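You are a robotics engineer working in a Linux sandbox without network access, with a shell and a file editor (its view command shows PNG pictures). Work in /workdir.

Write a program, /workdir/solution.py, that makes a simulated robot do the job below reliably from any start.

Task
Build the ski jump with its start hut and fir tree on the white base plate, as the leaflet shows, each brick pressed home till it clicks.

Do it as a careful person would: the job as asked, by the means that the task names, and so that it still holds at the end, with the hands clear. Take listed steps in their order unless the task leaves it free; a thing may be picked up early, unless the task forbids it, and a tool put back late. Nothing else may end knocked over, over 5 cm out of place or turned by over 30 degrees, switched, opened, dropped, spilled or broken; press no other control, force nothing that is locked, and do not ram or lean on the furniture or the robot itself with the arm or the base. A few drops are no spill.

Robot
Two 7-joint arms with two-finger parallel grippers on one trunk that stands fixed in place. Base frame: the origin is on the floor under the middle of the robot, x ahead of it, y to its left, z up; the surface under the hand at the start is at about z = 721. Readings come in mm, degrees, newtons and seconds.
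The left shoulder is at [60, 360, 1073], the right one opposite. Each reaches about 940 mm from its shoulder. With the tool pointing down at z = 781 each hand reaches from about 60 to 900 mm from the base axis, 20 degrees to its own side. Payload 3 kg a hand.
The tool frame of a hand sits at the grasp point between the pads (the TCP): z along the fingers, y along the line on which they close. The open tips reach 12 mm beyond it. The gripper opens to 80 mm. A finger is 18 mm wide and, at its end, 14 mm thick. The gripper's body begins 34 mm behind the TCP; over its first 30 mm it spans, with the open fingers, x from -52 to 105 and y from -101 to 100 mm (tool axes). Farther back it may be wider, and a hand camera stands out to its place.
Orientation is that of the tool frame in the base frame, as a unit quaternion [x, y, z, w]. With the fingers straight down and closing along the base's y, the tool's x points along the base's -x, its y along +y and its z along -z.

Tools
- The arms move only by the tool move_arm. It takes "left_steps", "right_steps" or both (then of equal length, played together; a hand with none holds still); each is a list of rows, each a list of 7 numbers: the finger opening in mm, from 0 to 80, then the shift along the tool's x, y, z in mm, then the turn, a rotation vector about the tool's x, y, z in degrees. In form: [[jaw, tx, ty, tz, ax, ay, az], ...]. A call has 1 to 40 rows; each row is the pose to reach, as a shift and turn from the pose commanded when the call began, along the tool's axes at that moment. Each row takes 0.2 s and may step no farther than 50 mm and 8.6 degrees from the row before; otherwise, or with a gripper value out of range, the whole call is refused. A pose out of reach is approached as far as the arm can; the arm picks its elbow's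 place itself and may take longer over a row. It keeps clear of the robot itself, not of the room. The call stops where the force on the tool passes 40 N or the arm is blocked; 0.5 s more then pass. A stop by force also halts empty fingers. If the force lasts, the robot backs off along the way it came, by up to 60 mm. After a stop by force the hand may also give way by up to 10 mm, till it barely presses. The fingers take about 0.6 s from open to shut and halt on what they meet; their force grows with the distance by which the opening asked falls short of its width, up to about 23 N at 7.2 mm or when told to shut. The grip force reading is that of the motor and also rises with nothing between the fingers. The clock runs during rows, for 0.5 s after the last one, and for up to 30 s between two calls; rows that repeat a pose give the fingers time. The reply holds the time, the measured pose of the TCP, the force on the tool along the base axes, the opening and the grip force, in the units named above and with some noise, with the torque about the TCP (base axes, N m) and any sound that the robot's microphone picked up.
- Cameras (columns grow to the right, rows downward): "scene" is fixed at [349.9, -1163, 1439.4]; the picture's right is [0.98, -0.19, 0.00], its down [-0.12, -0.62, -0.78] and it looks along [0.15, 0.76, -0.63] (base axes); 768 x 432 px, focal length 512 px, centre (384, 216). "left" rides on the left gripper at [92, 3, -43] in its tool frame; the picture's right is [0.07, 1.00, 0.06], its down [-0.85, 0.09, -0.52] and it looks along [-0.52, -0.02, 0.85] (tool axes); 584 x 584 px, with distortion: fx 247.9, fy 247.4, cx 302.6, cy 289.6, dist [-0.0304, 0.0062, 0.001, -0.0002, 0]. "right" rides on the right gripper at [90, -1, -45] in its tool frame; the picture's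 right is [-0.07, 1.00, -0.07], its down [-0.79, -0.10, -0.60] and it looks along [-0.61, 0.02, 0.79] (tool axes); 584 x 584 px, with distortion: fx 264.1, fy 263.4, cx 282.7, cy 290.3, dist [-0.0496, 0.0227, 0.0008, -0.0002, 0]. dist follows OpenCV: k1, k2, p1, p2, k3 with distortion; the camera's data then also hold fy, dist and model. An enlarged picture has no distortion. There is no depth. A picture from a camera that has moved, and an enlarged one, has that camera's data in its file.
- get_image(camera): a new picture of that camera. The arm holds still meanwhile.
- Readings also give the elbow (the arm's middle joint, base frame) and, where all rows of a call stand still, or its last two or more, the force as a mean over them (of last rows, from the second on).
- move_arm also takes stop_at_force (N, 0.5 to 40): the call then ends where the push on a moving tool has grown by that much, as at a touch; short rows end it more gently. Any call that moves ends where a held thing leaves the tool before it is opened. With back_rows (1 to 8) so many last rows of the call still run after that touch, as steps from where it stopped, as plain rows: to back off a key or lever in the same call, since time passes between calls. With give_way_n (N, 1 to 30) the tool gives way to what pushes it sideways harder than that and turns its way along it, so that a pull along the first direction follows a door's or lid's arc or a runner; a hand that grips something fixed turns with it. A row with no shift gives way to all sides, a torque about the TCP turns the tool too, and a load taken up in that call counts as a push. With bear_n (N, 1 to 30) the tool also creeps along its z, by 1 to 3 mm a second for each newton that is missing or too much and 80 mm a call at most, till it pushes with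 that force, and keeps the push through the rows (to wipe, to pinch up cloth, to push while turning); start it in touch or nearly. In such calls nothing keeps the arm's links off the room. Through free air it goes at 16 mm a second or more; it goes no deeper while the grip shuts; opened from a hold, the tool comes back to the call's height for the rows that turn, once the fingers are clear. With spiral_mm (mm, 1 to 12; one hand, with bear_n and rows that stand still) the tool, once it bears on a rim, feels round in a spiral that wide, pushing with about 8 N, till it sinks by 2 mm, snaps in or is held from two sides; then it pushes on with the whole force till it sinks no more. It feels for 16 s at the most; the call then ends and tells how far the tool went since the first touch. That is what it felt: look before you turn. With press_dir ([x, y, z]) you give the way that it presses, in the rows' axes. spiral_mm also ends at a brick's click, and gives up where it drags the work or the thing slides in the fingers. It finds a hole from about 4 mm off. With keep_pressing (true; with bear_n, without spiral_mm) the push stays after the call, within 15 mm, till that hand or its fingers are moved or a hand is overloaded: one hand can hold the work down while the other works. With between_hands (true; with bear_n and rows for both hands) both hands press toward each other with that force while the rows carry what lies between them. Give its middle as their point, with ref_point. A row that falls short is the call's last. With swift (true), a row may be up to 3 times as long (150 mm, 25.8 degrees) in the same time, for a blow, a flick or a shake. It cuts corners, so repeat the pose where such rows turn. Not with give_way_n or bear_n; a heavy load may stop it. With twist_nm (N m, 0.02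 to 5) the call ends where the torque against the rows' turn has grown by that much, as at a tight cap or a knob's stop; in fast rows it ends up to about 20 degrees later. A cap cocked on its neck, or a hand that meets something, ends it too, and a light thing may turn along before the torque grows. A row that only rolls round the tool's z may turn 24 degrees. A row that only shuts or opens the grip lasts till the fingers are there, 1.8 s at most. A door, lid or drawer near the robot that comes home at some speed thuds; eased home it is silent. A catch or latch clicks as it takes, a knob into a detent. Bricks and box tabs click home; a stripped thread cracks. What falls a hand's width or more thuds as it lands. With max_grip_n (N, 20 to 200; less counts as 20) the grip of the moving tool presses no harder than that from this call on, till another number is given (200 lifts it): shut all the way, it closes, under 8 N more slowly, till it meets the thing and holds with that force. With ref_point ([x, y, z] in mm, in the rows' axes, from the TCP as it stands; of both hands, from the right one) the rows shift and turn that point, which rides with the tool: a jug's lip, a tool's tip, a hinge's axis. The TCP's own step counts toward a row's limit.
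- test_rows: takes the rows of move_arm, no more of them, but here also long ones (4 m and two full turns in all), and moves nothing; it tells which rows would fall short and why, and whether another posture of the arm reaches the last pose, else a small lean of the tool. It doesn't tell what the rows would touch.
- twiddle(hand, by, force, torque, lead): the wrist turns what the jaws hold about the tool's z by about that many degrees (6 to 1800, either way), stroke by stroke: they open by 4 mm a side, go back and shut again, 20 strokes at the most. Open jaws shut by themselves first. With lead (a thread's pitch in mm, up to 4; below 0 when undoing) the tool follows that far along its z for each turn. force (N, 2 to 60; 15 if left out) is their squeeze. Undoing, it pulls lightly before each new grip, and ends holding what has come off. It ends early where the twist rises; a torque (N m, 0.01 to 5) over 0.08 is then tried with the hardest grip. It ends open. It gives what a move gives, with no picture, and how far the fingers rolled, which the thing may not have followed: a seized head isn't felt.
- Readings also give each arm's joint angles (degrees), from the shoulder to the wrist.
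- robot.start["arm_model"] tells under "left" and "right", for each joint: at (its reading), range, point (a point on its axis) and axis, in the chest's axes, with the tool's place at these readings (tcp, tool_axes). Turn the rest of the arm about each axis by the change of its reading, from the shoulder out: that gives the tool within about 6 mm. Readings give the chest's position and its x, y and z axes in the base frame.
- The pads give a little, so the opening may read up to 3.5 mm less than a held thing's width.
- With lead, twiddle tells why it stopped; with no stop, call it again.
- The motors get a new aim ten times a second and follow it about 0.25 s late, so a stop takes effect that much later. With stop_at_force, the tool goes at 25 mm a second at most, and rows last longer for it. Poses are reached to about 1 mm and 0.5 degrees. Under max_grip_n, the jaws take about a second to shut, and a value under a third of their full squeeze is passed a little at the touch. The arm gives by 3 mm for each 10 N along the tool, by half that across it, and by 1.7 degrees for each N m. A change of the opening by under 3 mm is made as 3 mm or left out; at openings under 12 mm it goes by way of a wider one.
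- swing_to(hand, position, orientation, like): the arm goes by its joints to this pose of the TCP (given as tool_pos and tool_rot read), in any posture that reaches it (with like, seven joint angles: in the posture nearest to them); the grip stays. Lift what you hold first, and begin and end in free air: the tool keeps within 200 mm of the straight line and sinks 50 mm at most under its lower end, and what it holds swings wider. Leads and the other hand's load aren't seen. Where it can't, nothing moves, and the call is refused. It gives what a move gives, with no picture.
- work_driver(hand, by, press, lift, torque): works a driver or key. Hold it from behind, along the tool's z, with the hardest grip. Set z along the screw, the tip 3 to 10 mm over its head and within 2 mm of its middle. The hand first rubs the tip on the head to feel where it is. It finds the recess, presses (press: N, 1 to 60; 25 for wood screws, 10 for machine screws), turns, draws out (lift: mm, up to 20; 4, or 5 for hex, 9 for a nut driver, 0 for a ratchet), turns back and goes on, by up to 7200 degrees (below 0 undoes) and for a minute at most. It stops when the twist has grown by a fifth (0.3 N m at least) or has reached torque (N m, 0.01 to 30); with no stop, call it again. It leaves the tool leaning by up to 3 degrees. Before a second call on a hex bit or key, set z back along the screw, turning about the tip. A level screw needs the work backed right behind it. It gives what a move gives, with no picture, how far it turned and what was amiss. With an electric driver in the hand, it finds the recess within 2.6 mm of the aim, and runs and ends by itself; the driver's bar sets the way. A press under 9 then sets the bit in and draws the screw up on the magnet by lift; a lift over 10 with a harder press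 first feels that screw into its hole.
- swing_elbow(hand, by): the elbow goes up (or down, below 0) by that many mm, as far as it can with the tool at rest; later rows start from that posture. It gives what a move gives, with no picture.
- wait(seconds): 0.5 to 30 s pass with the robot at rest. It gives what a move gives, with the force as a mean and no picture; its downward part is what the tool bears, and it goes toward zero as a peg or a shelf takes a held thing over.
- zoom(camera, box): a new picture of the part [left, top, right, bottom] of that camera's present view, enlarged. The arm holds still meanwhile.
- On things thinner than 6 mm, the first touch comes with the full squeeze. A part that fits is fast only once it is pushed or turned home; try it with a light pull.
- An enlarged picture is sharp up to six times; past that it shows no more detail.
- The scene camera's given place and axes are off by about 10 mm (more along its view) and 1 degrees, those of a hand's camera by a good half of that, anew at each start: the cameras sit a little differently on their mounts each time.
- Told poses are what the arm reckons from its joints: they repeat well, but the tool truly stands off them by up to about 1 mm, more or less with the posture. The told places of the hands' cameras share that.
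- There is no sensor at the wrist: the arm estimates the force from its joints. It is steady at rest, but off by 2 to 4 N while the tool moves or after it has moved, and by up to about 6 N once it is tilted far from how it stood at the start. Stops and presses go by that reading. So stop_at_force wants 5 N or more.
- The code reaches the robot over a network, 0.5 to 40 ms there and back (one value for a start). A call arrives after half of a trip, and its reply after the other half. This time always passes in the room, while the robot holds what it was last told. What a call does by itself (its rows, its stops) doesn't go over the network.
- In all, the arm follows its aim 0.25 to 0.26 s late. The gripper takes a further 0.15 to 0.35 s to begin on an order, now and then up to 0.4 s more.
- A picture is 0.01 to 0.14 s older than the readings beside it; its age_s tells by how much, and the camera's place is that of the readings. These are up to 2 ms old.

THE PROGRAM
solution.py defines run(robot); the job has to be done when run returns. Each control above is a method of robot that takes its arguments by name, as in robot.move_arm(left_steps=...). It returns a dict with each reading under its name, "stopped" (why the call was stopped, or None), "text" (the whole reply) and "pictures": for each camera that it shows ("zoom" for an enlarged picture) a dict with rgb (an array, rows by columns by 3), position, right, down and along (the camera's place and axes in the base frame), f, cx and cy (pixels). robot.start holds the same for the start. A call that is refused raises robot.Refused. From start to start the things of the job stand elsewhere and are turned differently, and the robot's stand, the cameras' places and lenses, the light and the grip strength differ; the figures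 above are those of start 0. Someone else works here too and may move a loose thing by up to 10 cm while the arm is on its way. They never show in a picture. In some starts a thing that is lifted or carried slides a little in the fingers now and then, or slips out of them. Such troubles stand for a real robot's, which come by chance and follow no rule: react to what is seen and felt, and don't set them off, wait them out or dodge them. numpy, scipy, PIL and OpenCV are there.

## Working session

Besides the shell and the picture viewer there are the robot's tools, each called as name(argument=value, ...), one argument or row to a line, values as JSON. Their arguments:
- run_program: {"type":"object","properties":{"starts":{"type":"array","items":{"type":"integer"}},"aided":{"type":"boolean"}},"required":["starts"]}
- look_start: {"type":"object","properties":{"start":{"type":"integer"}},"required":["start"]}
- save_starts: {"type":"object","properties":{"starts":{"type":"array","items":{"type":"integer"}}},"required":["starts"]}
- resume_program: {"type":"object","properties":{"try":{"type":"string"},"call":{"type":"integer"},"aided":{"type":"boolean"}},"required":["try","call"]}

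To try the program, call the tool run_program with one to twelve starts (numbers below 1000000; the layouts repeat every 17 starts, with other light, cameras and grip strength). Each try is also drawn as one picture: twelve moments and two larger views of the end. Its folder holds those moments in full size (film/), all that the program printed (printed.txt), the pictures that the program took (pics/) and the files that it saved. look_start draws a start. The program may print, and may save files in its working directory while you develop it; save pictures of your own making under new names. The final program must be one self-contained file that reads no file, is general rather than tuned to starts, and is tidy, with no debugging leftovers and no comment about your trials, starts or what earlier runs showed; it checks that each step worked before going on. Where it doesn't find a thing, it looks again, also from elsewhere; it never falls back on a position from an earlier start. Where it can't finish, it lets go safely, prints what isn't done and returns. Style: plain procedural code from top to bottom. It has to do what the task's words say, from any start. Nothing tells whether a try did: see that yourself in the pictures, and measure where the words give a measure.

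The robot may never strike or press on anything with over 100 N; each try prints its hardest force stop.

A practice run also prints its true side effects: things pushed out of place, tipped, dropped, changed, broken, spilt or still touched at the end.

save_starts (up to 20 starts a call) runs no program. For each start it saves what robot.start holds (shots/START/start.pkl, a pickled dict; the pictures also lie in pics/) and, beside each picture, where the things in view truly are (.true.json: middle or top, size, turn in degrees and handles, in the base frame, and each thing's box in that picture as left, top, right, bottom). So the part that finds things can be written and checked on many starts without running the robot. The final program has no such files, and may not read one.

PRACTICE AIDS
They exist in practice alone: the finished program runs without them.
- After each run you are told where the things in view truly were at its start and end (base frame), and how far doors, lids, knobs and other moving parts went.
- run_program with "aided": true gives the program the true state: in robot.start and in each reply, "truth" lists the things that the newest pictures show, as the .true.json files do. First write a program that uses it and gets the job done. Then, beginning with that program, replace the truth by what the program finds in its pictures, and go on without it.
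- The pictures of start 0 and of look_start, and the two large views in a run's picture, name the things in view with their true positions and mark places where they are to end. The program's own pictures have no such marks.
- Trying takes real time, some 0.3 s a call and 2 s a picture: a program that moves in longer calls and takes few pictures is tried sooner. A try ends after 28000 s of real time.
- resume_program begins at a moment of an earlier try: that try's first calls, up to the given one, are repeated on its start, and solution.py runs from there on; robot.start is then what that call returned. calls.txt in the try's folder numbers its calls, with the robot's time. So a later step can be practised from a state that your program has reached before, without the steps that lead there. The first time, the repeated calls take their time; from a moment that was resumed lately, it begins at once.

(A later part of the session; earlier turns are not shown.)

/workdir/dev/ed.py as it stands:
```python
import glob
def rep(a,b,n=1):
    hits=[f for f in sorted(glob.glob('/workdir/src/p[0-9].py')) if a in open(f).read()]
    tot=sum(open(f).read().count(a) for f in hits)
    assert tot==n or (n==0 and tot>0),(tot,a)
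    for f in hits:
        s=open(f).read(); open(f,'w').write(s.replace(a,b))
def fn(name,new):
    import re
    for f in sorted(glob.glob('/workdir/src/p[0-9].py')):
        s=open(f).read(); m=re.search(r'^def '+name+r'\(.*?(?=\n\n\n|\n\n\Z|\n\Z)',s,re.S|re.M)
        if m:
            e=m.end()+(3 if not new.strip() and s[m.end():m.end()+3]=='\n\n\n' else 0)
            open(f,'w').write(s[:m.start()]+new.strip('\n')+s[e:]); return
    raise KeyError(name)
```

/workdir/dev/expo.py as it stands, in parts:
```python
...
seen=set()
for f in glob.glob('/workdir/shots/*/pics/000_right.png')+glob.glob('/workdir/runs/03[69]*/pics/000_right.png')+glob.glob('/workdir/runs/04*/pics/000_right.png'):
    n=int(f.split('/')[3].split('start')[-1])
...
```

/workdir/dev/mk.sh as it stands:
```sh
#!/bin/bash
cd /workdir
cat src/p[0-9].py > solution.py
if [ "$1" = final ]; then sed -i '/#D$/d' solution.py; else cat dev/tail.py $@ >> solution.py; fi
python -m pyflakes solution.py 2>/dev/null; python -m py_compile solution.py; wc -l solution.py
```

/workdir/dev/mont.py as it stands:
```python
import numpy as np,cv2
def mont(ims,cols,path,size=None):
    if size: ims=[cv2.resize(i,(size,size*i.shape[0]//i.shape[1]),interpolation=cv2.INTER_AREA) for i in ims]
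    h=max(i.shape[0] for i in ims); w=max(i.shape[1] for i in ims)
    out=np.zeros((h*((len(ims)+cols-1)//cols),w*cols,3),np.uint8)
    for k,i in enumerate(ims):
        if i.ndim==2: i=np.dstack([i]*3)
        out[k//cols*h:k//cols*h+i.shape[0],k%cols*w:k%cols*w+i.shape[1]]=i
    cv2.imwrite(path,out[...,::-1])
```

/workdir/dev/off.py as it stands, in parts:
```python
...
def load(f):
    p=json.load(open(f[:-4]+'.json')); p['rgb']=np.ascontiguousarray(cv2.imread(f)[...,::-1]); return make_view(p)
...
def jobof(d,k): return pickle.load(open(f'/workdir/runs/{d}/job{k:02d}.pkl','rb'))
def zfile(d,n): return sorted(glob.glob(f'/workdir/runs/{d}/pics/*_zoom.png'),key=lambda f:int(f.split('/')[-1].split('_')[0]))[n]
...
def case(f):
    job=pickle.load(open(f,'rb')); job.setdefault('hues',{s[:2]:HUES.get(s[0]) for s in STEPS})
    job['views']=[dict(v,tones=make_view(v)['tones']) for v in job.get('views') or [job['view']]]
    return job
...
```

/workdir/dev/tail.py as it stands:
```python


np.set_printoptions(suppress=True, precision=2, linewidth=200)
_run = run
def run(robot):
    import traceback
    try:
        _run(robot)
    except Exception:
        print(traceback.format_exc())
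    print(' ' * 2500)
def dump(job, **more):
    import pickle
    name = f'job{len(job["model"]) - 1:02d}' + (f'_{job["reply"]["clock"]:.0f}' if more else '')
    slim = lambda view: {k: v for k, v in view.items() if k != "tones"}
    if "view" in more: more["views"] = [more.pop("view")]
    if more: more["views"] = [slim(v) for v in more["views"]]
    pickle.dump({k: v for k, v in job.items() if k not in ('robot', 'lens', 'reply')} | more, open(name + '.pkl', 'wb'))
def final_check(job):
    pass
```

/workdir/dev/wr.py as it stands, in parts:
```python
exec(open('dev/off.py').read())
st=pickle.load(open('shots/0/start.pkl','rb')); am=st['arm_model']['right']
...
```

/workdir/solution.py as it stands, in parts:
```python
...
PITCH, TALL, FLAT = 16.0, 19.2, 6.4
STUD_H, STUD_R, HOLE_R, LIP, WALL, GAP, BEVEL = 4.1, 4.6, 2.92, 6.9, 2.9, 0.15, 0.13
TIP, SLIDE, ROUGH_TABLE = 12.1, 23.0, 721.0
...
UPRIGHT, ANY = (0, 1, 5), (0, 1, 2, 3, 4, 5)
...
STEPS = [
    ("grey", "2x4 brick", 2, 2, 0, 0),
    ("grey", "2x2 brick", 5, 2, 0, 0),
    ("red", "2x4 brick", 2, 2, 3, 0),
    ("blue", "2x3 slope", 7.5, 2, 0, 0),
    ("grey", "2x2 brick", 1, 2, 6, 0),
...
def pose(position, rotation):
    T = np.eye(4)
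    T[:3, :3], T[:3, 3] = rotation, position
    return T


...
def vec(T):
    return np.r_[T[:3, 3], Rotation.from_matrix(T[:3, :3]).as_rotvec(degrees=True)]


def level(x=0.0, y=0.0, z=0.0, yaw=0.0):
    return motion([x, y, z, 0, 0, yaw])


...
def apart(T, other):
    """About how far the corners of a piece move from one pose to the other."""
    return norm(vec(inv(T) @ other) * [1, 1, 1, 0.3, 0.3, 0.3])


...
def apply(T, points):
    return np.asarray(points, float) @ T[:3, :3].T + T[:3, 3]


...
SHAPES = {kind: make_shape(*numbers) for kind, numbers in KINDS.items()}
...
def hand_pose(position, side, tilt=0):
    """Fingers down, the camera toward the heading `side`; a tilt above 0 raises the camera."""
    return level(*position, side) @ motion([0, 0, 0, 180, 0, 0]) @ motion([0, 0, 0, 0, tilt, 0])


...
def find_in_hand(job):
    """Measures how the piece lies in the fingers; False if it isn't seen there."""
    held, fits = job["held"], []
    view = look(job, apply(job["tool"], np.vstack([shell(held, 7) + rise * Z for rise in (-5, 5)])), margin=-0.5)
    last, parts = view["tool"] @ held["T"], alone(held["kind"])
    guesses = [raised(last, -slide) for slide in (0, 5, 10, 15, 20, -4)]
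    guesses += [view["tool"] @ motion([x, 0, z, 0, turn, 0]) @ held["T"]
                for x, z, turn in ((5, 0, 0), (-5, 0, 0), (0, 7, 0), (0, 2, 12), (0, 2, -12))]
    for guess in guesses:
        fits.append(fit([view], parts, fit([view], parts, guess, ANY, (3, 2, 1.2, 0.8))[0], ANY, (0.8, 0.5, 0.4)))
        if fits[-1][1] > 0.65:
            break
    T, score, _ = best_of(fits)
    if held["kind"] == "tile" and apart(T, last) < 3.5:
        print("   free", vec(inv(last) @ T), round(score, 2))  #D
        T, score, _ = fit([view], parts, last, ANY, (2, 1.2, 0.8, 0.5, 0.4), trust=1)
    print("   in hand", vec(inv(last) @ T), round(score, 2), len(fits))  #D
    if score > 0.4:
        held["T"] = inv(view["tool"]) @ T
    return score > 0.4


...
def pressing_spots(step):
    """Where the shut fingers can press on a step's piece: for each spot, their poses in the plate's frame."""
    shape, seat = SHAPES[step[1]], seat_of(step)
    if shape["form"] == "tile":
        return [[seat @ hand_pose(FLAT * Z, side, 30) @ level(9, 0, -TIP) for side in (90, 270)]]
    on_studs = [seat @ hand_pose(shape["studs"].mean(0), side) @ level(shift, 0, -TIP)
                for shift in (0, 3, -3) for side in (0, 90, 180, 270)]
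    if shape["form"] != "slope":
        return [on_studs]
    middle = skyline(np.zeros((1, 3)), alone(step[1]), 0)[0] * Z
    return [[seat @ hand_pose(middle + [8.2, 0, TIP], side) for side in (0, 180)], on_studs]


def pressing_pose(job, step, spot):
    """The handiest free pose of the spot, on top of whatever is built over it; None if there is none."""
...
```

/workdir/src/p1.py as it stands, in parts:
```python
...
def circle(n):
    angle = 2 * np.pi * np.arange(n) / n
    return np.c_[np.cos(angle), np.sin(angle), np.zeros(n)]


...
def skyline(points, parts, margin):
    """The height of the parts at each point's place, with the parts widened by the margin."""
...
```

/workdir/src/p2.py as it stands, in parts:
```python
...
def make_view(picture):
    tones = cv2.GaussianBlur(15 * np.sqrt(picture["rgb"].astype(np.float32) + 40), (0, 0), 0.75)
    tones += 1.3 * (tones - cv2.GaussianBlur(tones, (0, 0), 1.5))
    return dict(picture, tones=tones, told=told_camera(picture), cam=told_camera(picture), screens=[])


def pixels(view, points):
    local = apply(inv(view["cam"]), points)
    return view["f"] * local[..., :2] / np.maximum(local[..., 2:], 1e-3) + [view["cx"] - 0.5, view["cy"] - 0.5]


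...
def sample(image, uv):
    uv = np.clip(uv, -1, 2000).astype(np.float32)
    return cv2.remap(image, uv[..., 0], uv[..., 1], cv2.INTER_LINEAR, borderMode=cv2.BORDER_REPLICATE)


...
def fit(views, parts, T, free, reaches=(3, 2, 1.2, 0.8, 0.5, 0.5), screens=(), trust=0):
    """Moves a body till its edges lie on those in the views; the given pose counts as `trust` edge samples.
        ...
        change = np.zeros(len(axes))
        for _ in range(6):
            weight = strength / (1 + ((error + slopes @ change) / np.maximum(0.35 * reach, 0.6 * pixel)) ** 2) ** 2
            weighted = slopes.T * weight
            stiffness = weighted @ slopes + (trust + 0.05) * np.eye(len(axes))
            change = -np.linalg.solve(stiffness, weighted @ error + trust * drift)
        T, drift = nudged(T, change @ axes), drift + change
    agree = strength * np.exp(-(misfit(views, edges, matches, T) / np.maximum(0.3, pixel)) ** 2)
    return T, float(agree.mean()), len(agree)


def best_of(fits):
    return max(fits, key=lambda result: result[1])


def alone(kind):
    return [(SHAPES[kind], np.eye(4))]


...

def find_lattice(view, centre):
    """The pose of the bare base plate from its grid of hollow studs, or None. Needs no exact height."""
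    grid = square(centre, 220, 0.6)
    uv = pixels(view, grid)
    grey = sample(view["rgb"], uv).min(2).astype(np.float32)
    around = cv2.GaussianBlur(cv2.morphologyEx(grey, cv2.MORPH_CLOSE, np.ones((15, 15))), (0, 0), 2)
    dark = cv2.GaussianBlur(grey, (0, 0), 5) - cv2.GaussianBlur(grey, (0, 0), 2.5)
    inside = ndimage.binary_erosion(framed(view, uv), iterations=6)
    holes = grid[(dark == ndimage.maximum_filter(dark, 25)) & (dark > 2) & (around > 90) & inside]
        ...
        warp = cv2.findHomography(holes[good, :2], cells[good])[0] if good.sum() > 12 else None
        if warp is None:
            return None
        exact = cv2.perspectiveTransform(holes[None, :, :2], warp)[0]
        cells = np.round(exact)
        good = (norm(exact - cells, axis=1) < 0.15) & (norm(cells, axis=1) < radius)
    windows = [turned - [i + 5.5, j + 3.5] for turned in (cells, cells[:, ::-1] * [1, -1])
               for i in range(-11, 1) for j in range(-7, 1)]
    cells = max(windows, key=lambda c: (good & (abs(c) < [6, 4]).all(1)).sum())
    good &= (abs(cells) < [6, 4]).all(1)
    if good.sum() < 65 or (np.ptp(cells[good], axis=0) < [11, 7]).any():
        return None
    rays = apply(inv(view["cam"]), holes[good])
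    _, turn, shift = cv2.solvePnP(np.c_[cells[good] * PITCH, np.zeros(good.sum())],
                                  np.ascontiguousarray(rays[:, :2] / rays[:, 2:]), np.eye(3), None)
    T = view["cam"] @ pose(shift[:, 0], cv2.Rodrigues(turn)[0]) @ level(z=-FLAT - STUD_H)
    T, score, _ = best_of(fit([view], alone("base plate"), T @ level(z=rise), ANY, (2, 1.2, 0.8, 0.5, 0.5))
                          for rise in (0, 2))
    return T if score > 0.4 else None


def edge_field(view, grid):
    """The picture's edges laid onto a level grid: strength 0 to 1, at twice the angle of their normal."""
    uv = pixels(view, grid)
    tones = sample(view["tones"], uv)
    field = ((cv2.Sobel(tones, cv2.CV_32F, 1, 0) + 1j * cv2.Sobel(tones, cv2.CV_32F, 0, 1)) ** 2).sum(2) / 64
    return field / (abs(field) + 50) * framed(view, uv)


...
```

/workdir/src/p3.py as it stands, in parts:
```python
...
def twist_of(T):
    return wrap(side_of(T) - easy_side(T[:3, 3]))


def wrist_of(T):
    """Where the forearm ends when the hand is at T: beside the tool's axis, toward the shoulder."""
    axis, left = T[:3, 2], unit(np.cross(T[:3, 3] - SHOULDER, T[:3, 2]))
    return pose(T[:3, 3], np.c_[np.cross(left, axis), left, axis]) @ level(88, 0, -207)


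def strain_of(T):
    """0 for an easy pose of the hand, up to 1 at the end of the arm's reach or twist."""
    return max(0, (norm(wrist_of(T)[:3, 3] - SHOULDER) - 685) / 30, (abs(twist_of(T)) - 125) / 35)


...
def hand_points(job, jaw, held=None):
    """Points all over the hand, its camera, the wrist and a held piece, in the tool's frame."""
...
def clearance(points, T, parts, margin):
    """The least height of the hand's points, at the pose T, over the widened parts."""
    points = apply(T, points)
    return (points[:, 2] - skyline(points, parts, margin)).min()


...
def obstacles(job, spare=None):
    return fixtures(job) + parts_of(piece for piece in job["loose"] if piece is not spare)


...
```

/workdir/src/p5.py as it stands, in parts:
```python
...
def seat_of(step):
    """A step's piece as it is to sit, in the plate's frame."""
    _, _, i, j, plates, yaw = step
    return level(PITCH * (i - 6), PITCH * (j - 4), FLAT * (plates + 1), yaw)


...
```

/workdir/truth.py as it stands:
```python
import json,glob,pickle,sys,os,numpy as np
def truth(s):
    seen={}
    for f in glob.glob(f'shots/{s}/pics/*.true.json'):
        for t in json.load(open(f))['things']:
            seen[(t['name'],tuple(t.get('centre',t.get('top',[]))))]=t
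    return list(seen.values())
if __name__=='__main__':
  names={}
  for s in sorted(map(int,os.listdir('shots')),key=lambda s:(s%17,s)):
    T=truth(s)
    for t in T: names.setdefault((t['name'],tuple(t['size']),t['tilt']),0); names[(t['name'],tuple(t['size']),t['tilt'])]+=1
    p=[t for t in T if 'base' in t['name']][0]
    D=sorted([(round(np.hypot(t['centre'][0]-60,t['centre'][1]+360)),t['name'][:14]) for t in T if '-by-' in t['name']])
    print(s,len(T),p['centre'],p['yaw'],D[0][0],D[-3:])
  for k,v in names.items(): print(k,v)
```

```bash
cd /workdir && python - <<'E'
exec(open('/workdir/dev/ed.py').read())
rep('''    cells = max(windows, key=lambda c: (good & (abs(c) < [6, 4]).all(1)).sum())
    good &= (abs(cells) < [6, 4]).all(1)
    if good.sum() < 65 or (np.ptp(cells[good], axis=0) < [11, 7]).any():
        return None
    rays = apply(inv(view["cam"]), holes[good])
    _, turn, shift = cv2.solvePnP(np.c_[cells[good] * PITCH, np.zeros(good.sum())],
                                  np.ascontiguousarray(rays[:, :2] / rays[:, 2:]), np.eye(3), None)
    T = view["cam"] @ pose(shift[:, 0], cv2.Rodrigues(turn)[0]) @ level(z=-FLAT - STUD_H)
    T, score, _ = best_of(fit([view], alone("base plate"), T @ level(z=rise), ANY, (2, 1.2, 0.8, 0.5, 0.5))
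                          for rise in (0, 2))
    return T if score > 0.4 else None
''','''    windows = [(cells, good & (abs(cells) < [6, 4]).all(1)) for cells in windows]
    windows.sort(key=lambda window: -window[1].sum())
    fits = [(None, 0, 0)]
    for cells, inside in windows[:12]:
        if inside.sum() > max(35, windows[0][1].sum() - 3):
            rays = apply(inv(view["cam"]), holes[inside])
            _, turn, shift = cv2.solvePnP(np.c_[cells[inside] * PITCH, np.zeros(inside.sum())],
                                          np.ascontiguousarray(rays[:, :2] / rays[:, 2:]), np.eye(3), None)
            T = view["cam"] @ pose(shift[:, 0], cv2.Rodrigues(turn)[0]) @ level(z=-FLAT - STUD_H)
            fits += [fit([view], alone("base plate"), T @ level(z=rise), ANY, (2, 1.2, 0.8, 0.5, 0.5))
                     for rise in (0, 2)]
    T, score, _ = best_of(fits)
    return T if score > 0.42 else None
''')
rep('''    return T, float(agree.mean()), len(agree)
''','''    if parts[0][0] is SHAPES["base plate"]:
        # Where the white plate is overexposed, its edges count neither for nor against the pose.
        glare = [sample(view["glare"], pixels(view, apply(T, seen[None, :, :3])))[0] for view, seen in zip(views, edges)]
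        agree = np.maximum(agree, 0.4 * np.concatenate(glare))
    return T, float(agree.mean()), len(agree)
''')
rep('''    return dict(picture, tones=tones, told''','''    glare = np.float32(ndimage.minimum_filter(picture["rgb"].min(2), 5) > 232)
    return dict(picture, tones=tones, glare=glare, told''')
rep('''        fits.append(fit([view], parts, fit([view], parts, guess, ANY, (3, 2, 1.2, 0.8))[0], ANY, (0.8, 0.5, 0.4)))
        if fits[-1][1] > 0.65:
            break
    T, score, _ = best_of(fits)
''','''        T, score, _ = fit([view], parts, fit([view], parts, guess, ANY, (3, 2, 1.2, 0.8))[0], ANY, (0.8, 0.5, 0.4))
        fits.append((T, score - max(0, apart(T, last) - 2) / 100))
        if fits[-1][1] > 0.65:
            break
    T, score = best_of(fits)
''')
rep('''        return [[seat @ hand_pose(FLAT * Z, side, 30) @ level(9, 0, -TIP) for side in (90, 270)]]
''','''        return [[seat @ hand_pose([0, -shift, FLAT], side, tilt) @ level(9 * np.sign(tilt), 0, -TIP)
                 for shift, tilt in ((0, 30), (2, 16), (2, -16), (4, 0)) for side in (90, 270)]]
''')
E
dev/mk.sh; awk 'length>120 && !/#D$/' solution.py; cat > /tmp/a.py <<'E'
exec(open('dev/off.py').read())
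src=open('src/p2.py').read()
s=src[src.index('def find_lattice'):src.index('def edge_field')]
s=s.replace('return T if score > 0.42 else None','print("score",np.round(sorted([f[1] for f in fits])[::-1][:5],2),len(fits),end=" "); return T')
exec(s)
for k in list(range(1,12))+list(range(15,24)):
    v=load(zfile('041_start149',k))
    T=find_lattice(v,np.array([609,-373,725.]))
    print(k,None if T is None else vec(T), v['glare'].mean().round(2))
for d in sorted(glob.glob('runs/039*')+glob.glob('runs/04*')):
    d=d.split('/')[1]; out=[]
    for k in (7,18):
        try: job=jobof(d,k)
        except: continue
        spot=pressing_spots(STEPS[6])[0]; o=''
        for G in spot:
            R=pressing_pose(job,STEPS[6],[G]); o+=' -  ' if R is None else f'{R[2,3]-G[2,3]:.1f} '
        out.append(o)
    print(d,' | '.join(out))
E
python /tmp/a.py
```

```text
1656 solution.py
        glare = [sample(view["glare"], pixels(view, apply(T, seen[None, :, :3])))[0] for view, seen in zip(views, edges)]
score [0.59 0.54 0.  ] 3 1 [ 614.6  -370.97  715.65    0.24    0.07  116.42] 0.18
score [0.37 0.37 0.37 0.37 0.33] 11 2 [ 608.39 -371.4   718.75    0.52    0.45  116.73] 0.12
score [0.55 0.53 0.51 0.46 0.  ] 5 3 [ 611.64 -378.22  714.67   -0.37    0.81  116.66] 0.25
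score [0.6  0.53 0.  ] 3 4 [ 614.46 -370.18  714.62   -0.07   -0.89  116.52] 0.19
score [0.48 0.46 0.  ] 3 5 [ 615.52 -370.38  716.93    0.55   -0.79  116.77] 0.21
score [0.53 0.53 0.47 0.47 0.46] 13 6 [ 613.96 -369.62  711.98   -0.12    0.25  116.52] 0.36
score [0.6  0.53 0.  ] 3 7 [ 614.57 -370.42  715.1    -0.13   -0.79  116.53] 0.19
score [0.54 0.5  0.48 0.47 0.46] 13 8 [ 607.34 -366.98  714.54   -0.15   -0.29  116.58] 0.3
score [0.57 0.56 0.5  0.46 0.43] 9 9 [ 610.81 -366.61  713.45    0.32    0.18  116.55] 0.22
score [0.6  0.52 0.  ] 3 10 [ 614.8  -374.6   715.4     0.17   -0.4   116.66] 0.21
score [0.48 0.45 0.45 0.43 0.42] 9 11 [ 612.67 -376.24  713.25   -0.89   -0.9   116.46] 0.25
score [0.57 0.51 0.51 0.45 0.  ] 5 15 [ 611.38 -378.46  714.62   -0.74   -0.74  116.48] 0.26
score [0.59 0.53 0.  ] 3 16 [ 614.52 -370.11  714.38   -0.04   -0.92  116.52] 0.18
score [0.48 0.45 0.  ] 3 17 [ 615.6  -370.41  717.15    0.56   -0.84  116.81] 0.23
score [0.55 0.55 0.48 0.48 0.48] 11 18 [ 613.95 -369.88  712.     -0.23    0.13  116.47] 0.33
score [0.57 0.47 0.  ] 3 19 [ 614.66 -370.63  715.04   -0.14   -1.02  116.56] 0.2
score [0.52 0.47 0.46 0.45 0.44] 13 20 [ 607.28 -366.82  714.68   -0.13   -0.71  116.57] 0.29
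score [0.6  0.6  0.52 0.5  0.  ] 5 21 [ 610.68 -366.77  713.26    0.29    0.16  116.51] 0.19
score [0.58 0.44 0.  ] 3 22 [ 614.77 -374.39  715.36    0.13   -0.46  116.68] 0.23
score [0.5  0.46 0.44 0.43 0.42] 9 23 [ 612.39 -376.3   713.4    -0.8    -1.05  116.45] 0.24
039_start120 0.0  -  0.0 0.0  -  0.0 0.0 0.0  | 0.0  -  0.0  -   -  0.0  -   -  
039_start121 0.0  -  0.0 0.0  -  0.0 0.0 0.0  | 0.0  -  0.0  -   -  0.0  -   -  
039_start122 0.0  -  0.0 0.0  -  0.0 0.0 0.0  | 0.0  -  0.0  -   -  0.0  -   -  
039_start123 0.0  -  0.0 0.0  -  0.0 0.0 0.0  | 0.0  -  0.0  -   -  0.0  -   -  
039_start124 0.0  -  0.0 0.0  -  0.0 0.0 0.0  | 0.0  -  0.0  -   -  0.0  -   -  
039_start125 0.0  -  0.0 0.0  -  0.0 0.0 0.0  | 0.0  -  0.0 5.4  -  0.0  -   -  
039_start126 0.0  -  0.0 0.0  -  0.0 0.0 0.0  | 0.0  -  0.0 5.4  -  0.0  -   -  
039_start127 0.0  -  0.0 0.0  -  0.0 0.0 0.0  | 0.0  -  0.0 5.4  -  0.0  -   -  
039_start128 0.0  -  0.0 0.0  -  0.0 0.0 0.0  | 0.0  -  0.0 5.4  -  0.0  -   -  
039_start129 0.0  -  0.0 0.0  -   -  0.0 0.0  | 0.0  -  0.0  -   -  0.0  -   -  
039_start130 0.0  -  0.0 0.0  -  0.0 0.0 0.0  | 0.0  -  0.0  -   -  0.0  -   -  
039_start132 0.0  -  0.0 0.0  -  0.0 0.0 0.0  | 0.0  -  0.0 5.4  -  0.0  -   -  
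040_start122 0.0  -  0.0 0.0  -  0.0 0.0 0.0  | 0.0  -  0.0  -   -  0.0  -   -  
040_start131 0.0  -  0.0 0.0  -  0.0 0.0 0.0  | 0.0  -  0.0 5.4  -  0.0  -   -  
040_start133 0.0  -  0.0 0.0  -  0.0 0.0 0.0  | 0.0  -  0.0  -   -  0.0  -   -  
040_start134 0.0  -  0.0 0.0  -  0.0 0.0 0.0  | 0.0  -  0.0  -   -  0.0  -   -  
040_start135 0.0  -  0.0 0.0  -  0.0 0.0 0.0  | 0.0  -  0.0  -   -  0.0  -   -  
040_start136 0.0  -  0.0 0.0  -   -  0.0 0.0  | 0.0  -  0.0  -   -  0.0  -   -  
040_start137 0.0  -  0.0 0.0  -  0.0 0.0 0.0  | 0.0  -  0.0  -   -  0.0  -   -  
040_start138 0.0  -  0.0 0.0  -  0.0 0.0 0.0  | 0.0  -  0.0  -   -  0.0  -   -  
040_start139 0.0  -  0.0 0.0  -  0.0 0.0 0.0  | 0.0  -  0.0  -   -  0.0  -   -  
040_start140 0.0  -  0.0 0.0  -  0.0 0.0 0.0  | 0.0  -  0.0  -   -  0.0  -   -  
040_start141 0.0  -  0.0 0.0  -  0.0 0.0 0.0  | 0.0  -  0.0  -   -  0.0  -   -  
040_start142 0.0  -  0.0 0.0  -  0.0 0.0 0.0  | 0.0  -  0.0 5.4  -  0.0  -   -  
041_start141 0.0  -  0.0 0.0  -  0.0 0.0 0.0  | 0.0  -  0.0  -   -  0.0  -   -  
041_start143 0.0  -  0.0 0.0  -  0.0 0.0 0.0  | 0.0  -  0.0 5.4  -  0.0  -   -  
041_start144 0.0  -  0.0 0.0  -  0.0 0.0 0.0  | 0.0  -  0.0 5.4  -  0.0  -   -  
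041_start145 0.0  -  0.0 0.0  -  0.0 0.0 0.0  | 0.0  -  0.0 5.4  -  0.0  -   -  
041_start146 0.0  -  0.0 0.0  -  0.0 0.0 0.0  | 0.0  -  0.0  -   -  0.0  -   -  
041_start147 0.0  -  0.0 0.0  -  0.0 0.0 0.0  | 0.0  -  0.0  -   -  0.0  -   -  
041_start148 0.0  -  0.0 0.0  -  0.0 0.0 0.0  | 0.0  -  0.0  -   -  0.0  -   -  
041_start149 
```

```bash
cd /workdir && grep -n -A8 "PRESS ('blue', 'tile')" runs/041_start148/printed.txt | sed 's/  */ /g' | cut -c1-150 | head -50; cat > /tmp/a.py <<'E'
exec(open('dev/off.py').read())
job=jobof('041_start148',7)
step=STEPS[6]
for spot in pressing_spots(step):
    for G in spot:
        T=job['plate']@G
        print(G[:3,3],strain_of(T),twist_of(T),pressing_pose(job,step,[G]) is not None)
E
python /tmp/a.py; awk '/^STEP/{n++} n==7' runs/041_start148/printed.txt | sed 's/  */ /g' | cut -c1-150 | sed -n 28,45p
```

```text
[ 54.26 -32.    27.78] 0 -68.45868187240708 True
[ 57.74 -32.    27.78] 0 111.66787559635588 False
[ 52.68 -32.    26.91] 0 -68.51613351567585 True
[ 63.32 -32.    26.91] 0 111.86736486917778 True
[ 63.32 -32.    26.91] 0 -68.13263513082222 False
[ 52.68 -32.    26.91] 0 111.48386648432415 True
[ 60.  -32.   24.9] 0 -68.25097168491129 True
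[ 60.  -32.   24.9] 0 111.74902831508871 True
 press -6.6 [ 0.1 -0.15 0.37 0.09 -0.17 0.02] [-3.4 -0.7 15. ]
 heard click 
 unload [-0.3 -2.2 -1.6]
 heard pop 
 model [-1.56 -0.04 -0.19 -0.02 0.07 -0.09] 0.72 246 1080
 seated [ 0.06 0.73 -0.58 1.44 0.08 0.08] 0.91
 PRESS ('blue', '2x3 slope') [ 32.2 -32. 34.61] False 1 302.0
 at [ 668. -349. 776.] off [-0.1 -0. 0.2 0.1 0.1 -0.1] tw 111 [ -15. 39. 16. 112. -19. 31. -144.]
 model [ 0.16 -0. 0.27 -0.08 0.07 -0.03] 0.77 155 853
 press 4.2 [-0.1 -0.15 4.33 0.14 0.09 -0.02] [ 0.2 -0.2 0.5]
 press 2.4 [-0.3 -0.05 2.13 0.14 0.09 -0.02] [-0.1 -0.1 0.6]
 press 0.6 [-0. -0.15 0.93 0.14 0.09 -0.02] [ 0.1 -0.1 0.6]
 press -1.2 [ 0.1 -0.25 -0.37 0.14 0.09 -0.02] [-0.4 -0.4 2.2]
 press -3.0 [ 0.1 -0.25 -0.47 0.02 0.11 -0.02] [-2.1 -0.4 7. ]
 press -4.8 [ 0.1 -0.25 -0.47 0.11 -0.02 -0.02] [-0.6 0.1 8.4]
 press -6.6 [ 0.1 -0.25 -0.47 0.11 -0.02 -0.02] [-2.6 0.1 12.9]
 press -8.4 [ 0.1 -0.25 -0.57 0.14 0.09 -0.02] [-4.3 -0.2 16.5]
 press -10.2 [ 0.2 -0.25 -0.57 0.11 -0.02 -0.02] [-5.6 -1.9 20.9]
```

```bash
cd /workdir && cat > /tmp/a.py <<'E'
exec(open('dev/off.py').read())
for k in (6,7,18):
  job=jobof('041_start148',k)
  step=STEPS[6]
  if k==6:
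    job['model'].append((SHAPES['tile'],seat_of(step))); job['loose']=[p for p in job['loose'] if p['kind']!='tile']
  G=pressing_spots(step)[0][0]
  others = [part for part in obstacles(job) if apart(part[1], job["plate"] @ seat_of(step)) > 1]
  hand=hand_points(job,0); T=job['plate']@G
  tips = apply(T, hand[hand[:, 2] > TIP - 1]); covers = skyline(tips, others, 1.5) - tips[:, 2]
  drum = np.vstack([55 * circle(12)[:, [0, 2, 1]] + along * Y for along in np.linspace(-55, 130, 8)])
  print(vec(job['plate']),covers.max(), clearance(hand,T,others,1.5), [round(clearance(drum, wrist_of(T), others, m)) for m in (0,10,15,17,20,25,40)])
E
python /tmp/a.py; grep PRESS runs/041_start148/printed.txt | tail -32 | cut -c1-90 | head -18
```

```text
[ 652.45 -307.27  715.6     0.      0.    -22.85] -2.300000000000068 -0.3564002914034745 [154, 149, 149, 149, 149, 146, 141]
[ 648.32 -307.3   715.9     0.      0.    -23.29] -2.300000000000068 -0.05712756285743126 [183, 154, 150, 150, 150, 150, 142]
[ 643.97 -307.41  715.75    0.      0.    -23.04] -2.300000000000068 2.300000000000068 [156, 152, 152, 152, 152, 148, 148]
   PRESS ('grey', '2x2 brick') [-16. -32.  61.] False 1 405.4
   PRESS ('brown', '2x2 brick') [48.  32.  41.8] False 1 612.2
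   PRESS ('red', '2x2 slope') [-80.  -24.  150.6] False 1 676.4
   PRESS ('green', '4x4 plate') [48.  32.  48.2] False 1 740.4
   PRESS ('green', 'round brick') [48.  32.  86.6] False 1 798.6
   PRESS ('red', '2x2 slope') [-80.  -40.  150.6] False 1 811.7
   PRESS ('red', '2x2 slope') [-80.  -24.  150.6] False 1 825.6
   PRESS ('black', '2x4 plate') [-80.  -32.  150.6] False 1 838.4
   PRESS ('orange', '2x2 slope') [ 88.  -32.   41.8] False 1 851.2
   PRESS ('yellow', '3x4 plate') [-72.  -32.  150.6] False 1 865.3
   PRESS ('blue', '2x3 slope') [-31.8  -32.    73.01] False 1 879.3
   PRESS ('blue', '2x3 slope') [  0.2  -32.    53.81] False 1 897.0
   PRESS ('blue', '2x3 slope') [-24.   -32.    70.89] False 1 915.7
   PRESS ('blue', '2x3 slope') [  8.   -32.    51.69] False 1 934.3
   PRESS ('red', '2x4 brick') [-64.  -32.  150.6] False 1 952.8
   PRESS ('grey', '2x2 brick') [-16.  -32.   67.8] False 1 967.4
   PRESS ('red', '2x2 slope') [-80.  -56.2 146.5] True 1 985.1
   PRESS ('red', '2x2 slope') [-80.   -7.8 146.5] True 1 999.5
```

```bash
cd /workdir && python - <<'E'
exec(open('/workdir/dev/ed.py').read())
rep('''        glare = [sample(view["glare"], pixels(view, apply(T, seen[None, :, :3])))[0] for view, seen in zip(views, edges)]
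        agree = np.maximum(agree, 0.4 * np.concatenate(glare))
''','''        glare = [sample(view["glare"], pixels(view, apply(T, seen[None, :, :3]))) for view, seen in zip(views, edges)]
        agree = np.maximum(agree, 0.4 * np.hstack(glare)[0])
''')
E
sed -i 's/if k != "tones"}/if k not in ("tones", "glare")}/' dev/tail.py; sed -i "s/job\['views'\]=\[dict(v,tones=make_view(v)\['tones'\])/job['views']=[dict(v,tones=make_view(v)['tones'],glare=make_view(v)['glare'])/" dev/off.py
dev/mk.sh; awk 'length>120 && !/#D$/' solution.py; cp -r src bak/src_042
```

```text
1656 solution.py
```

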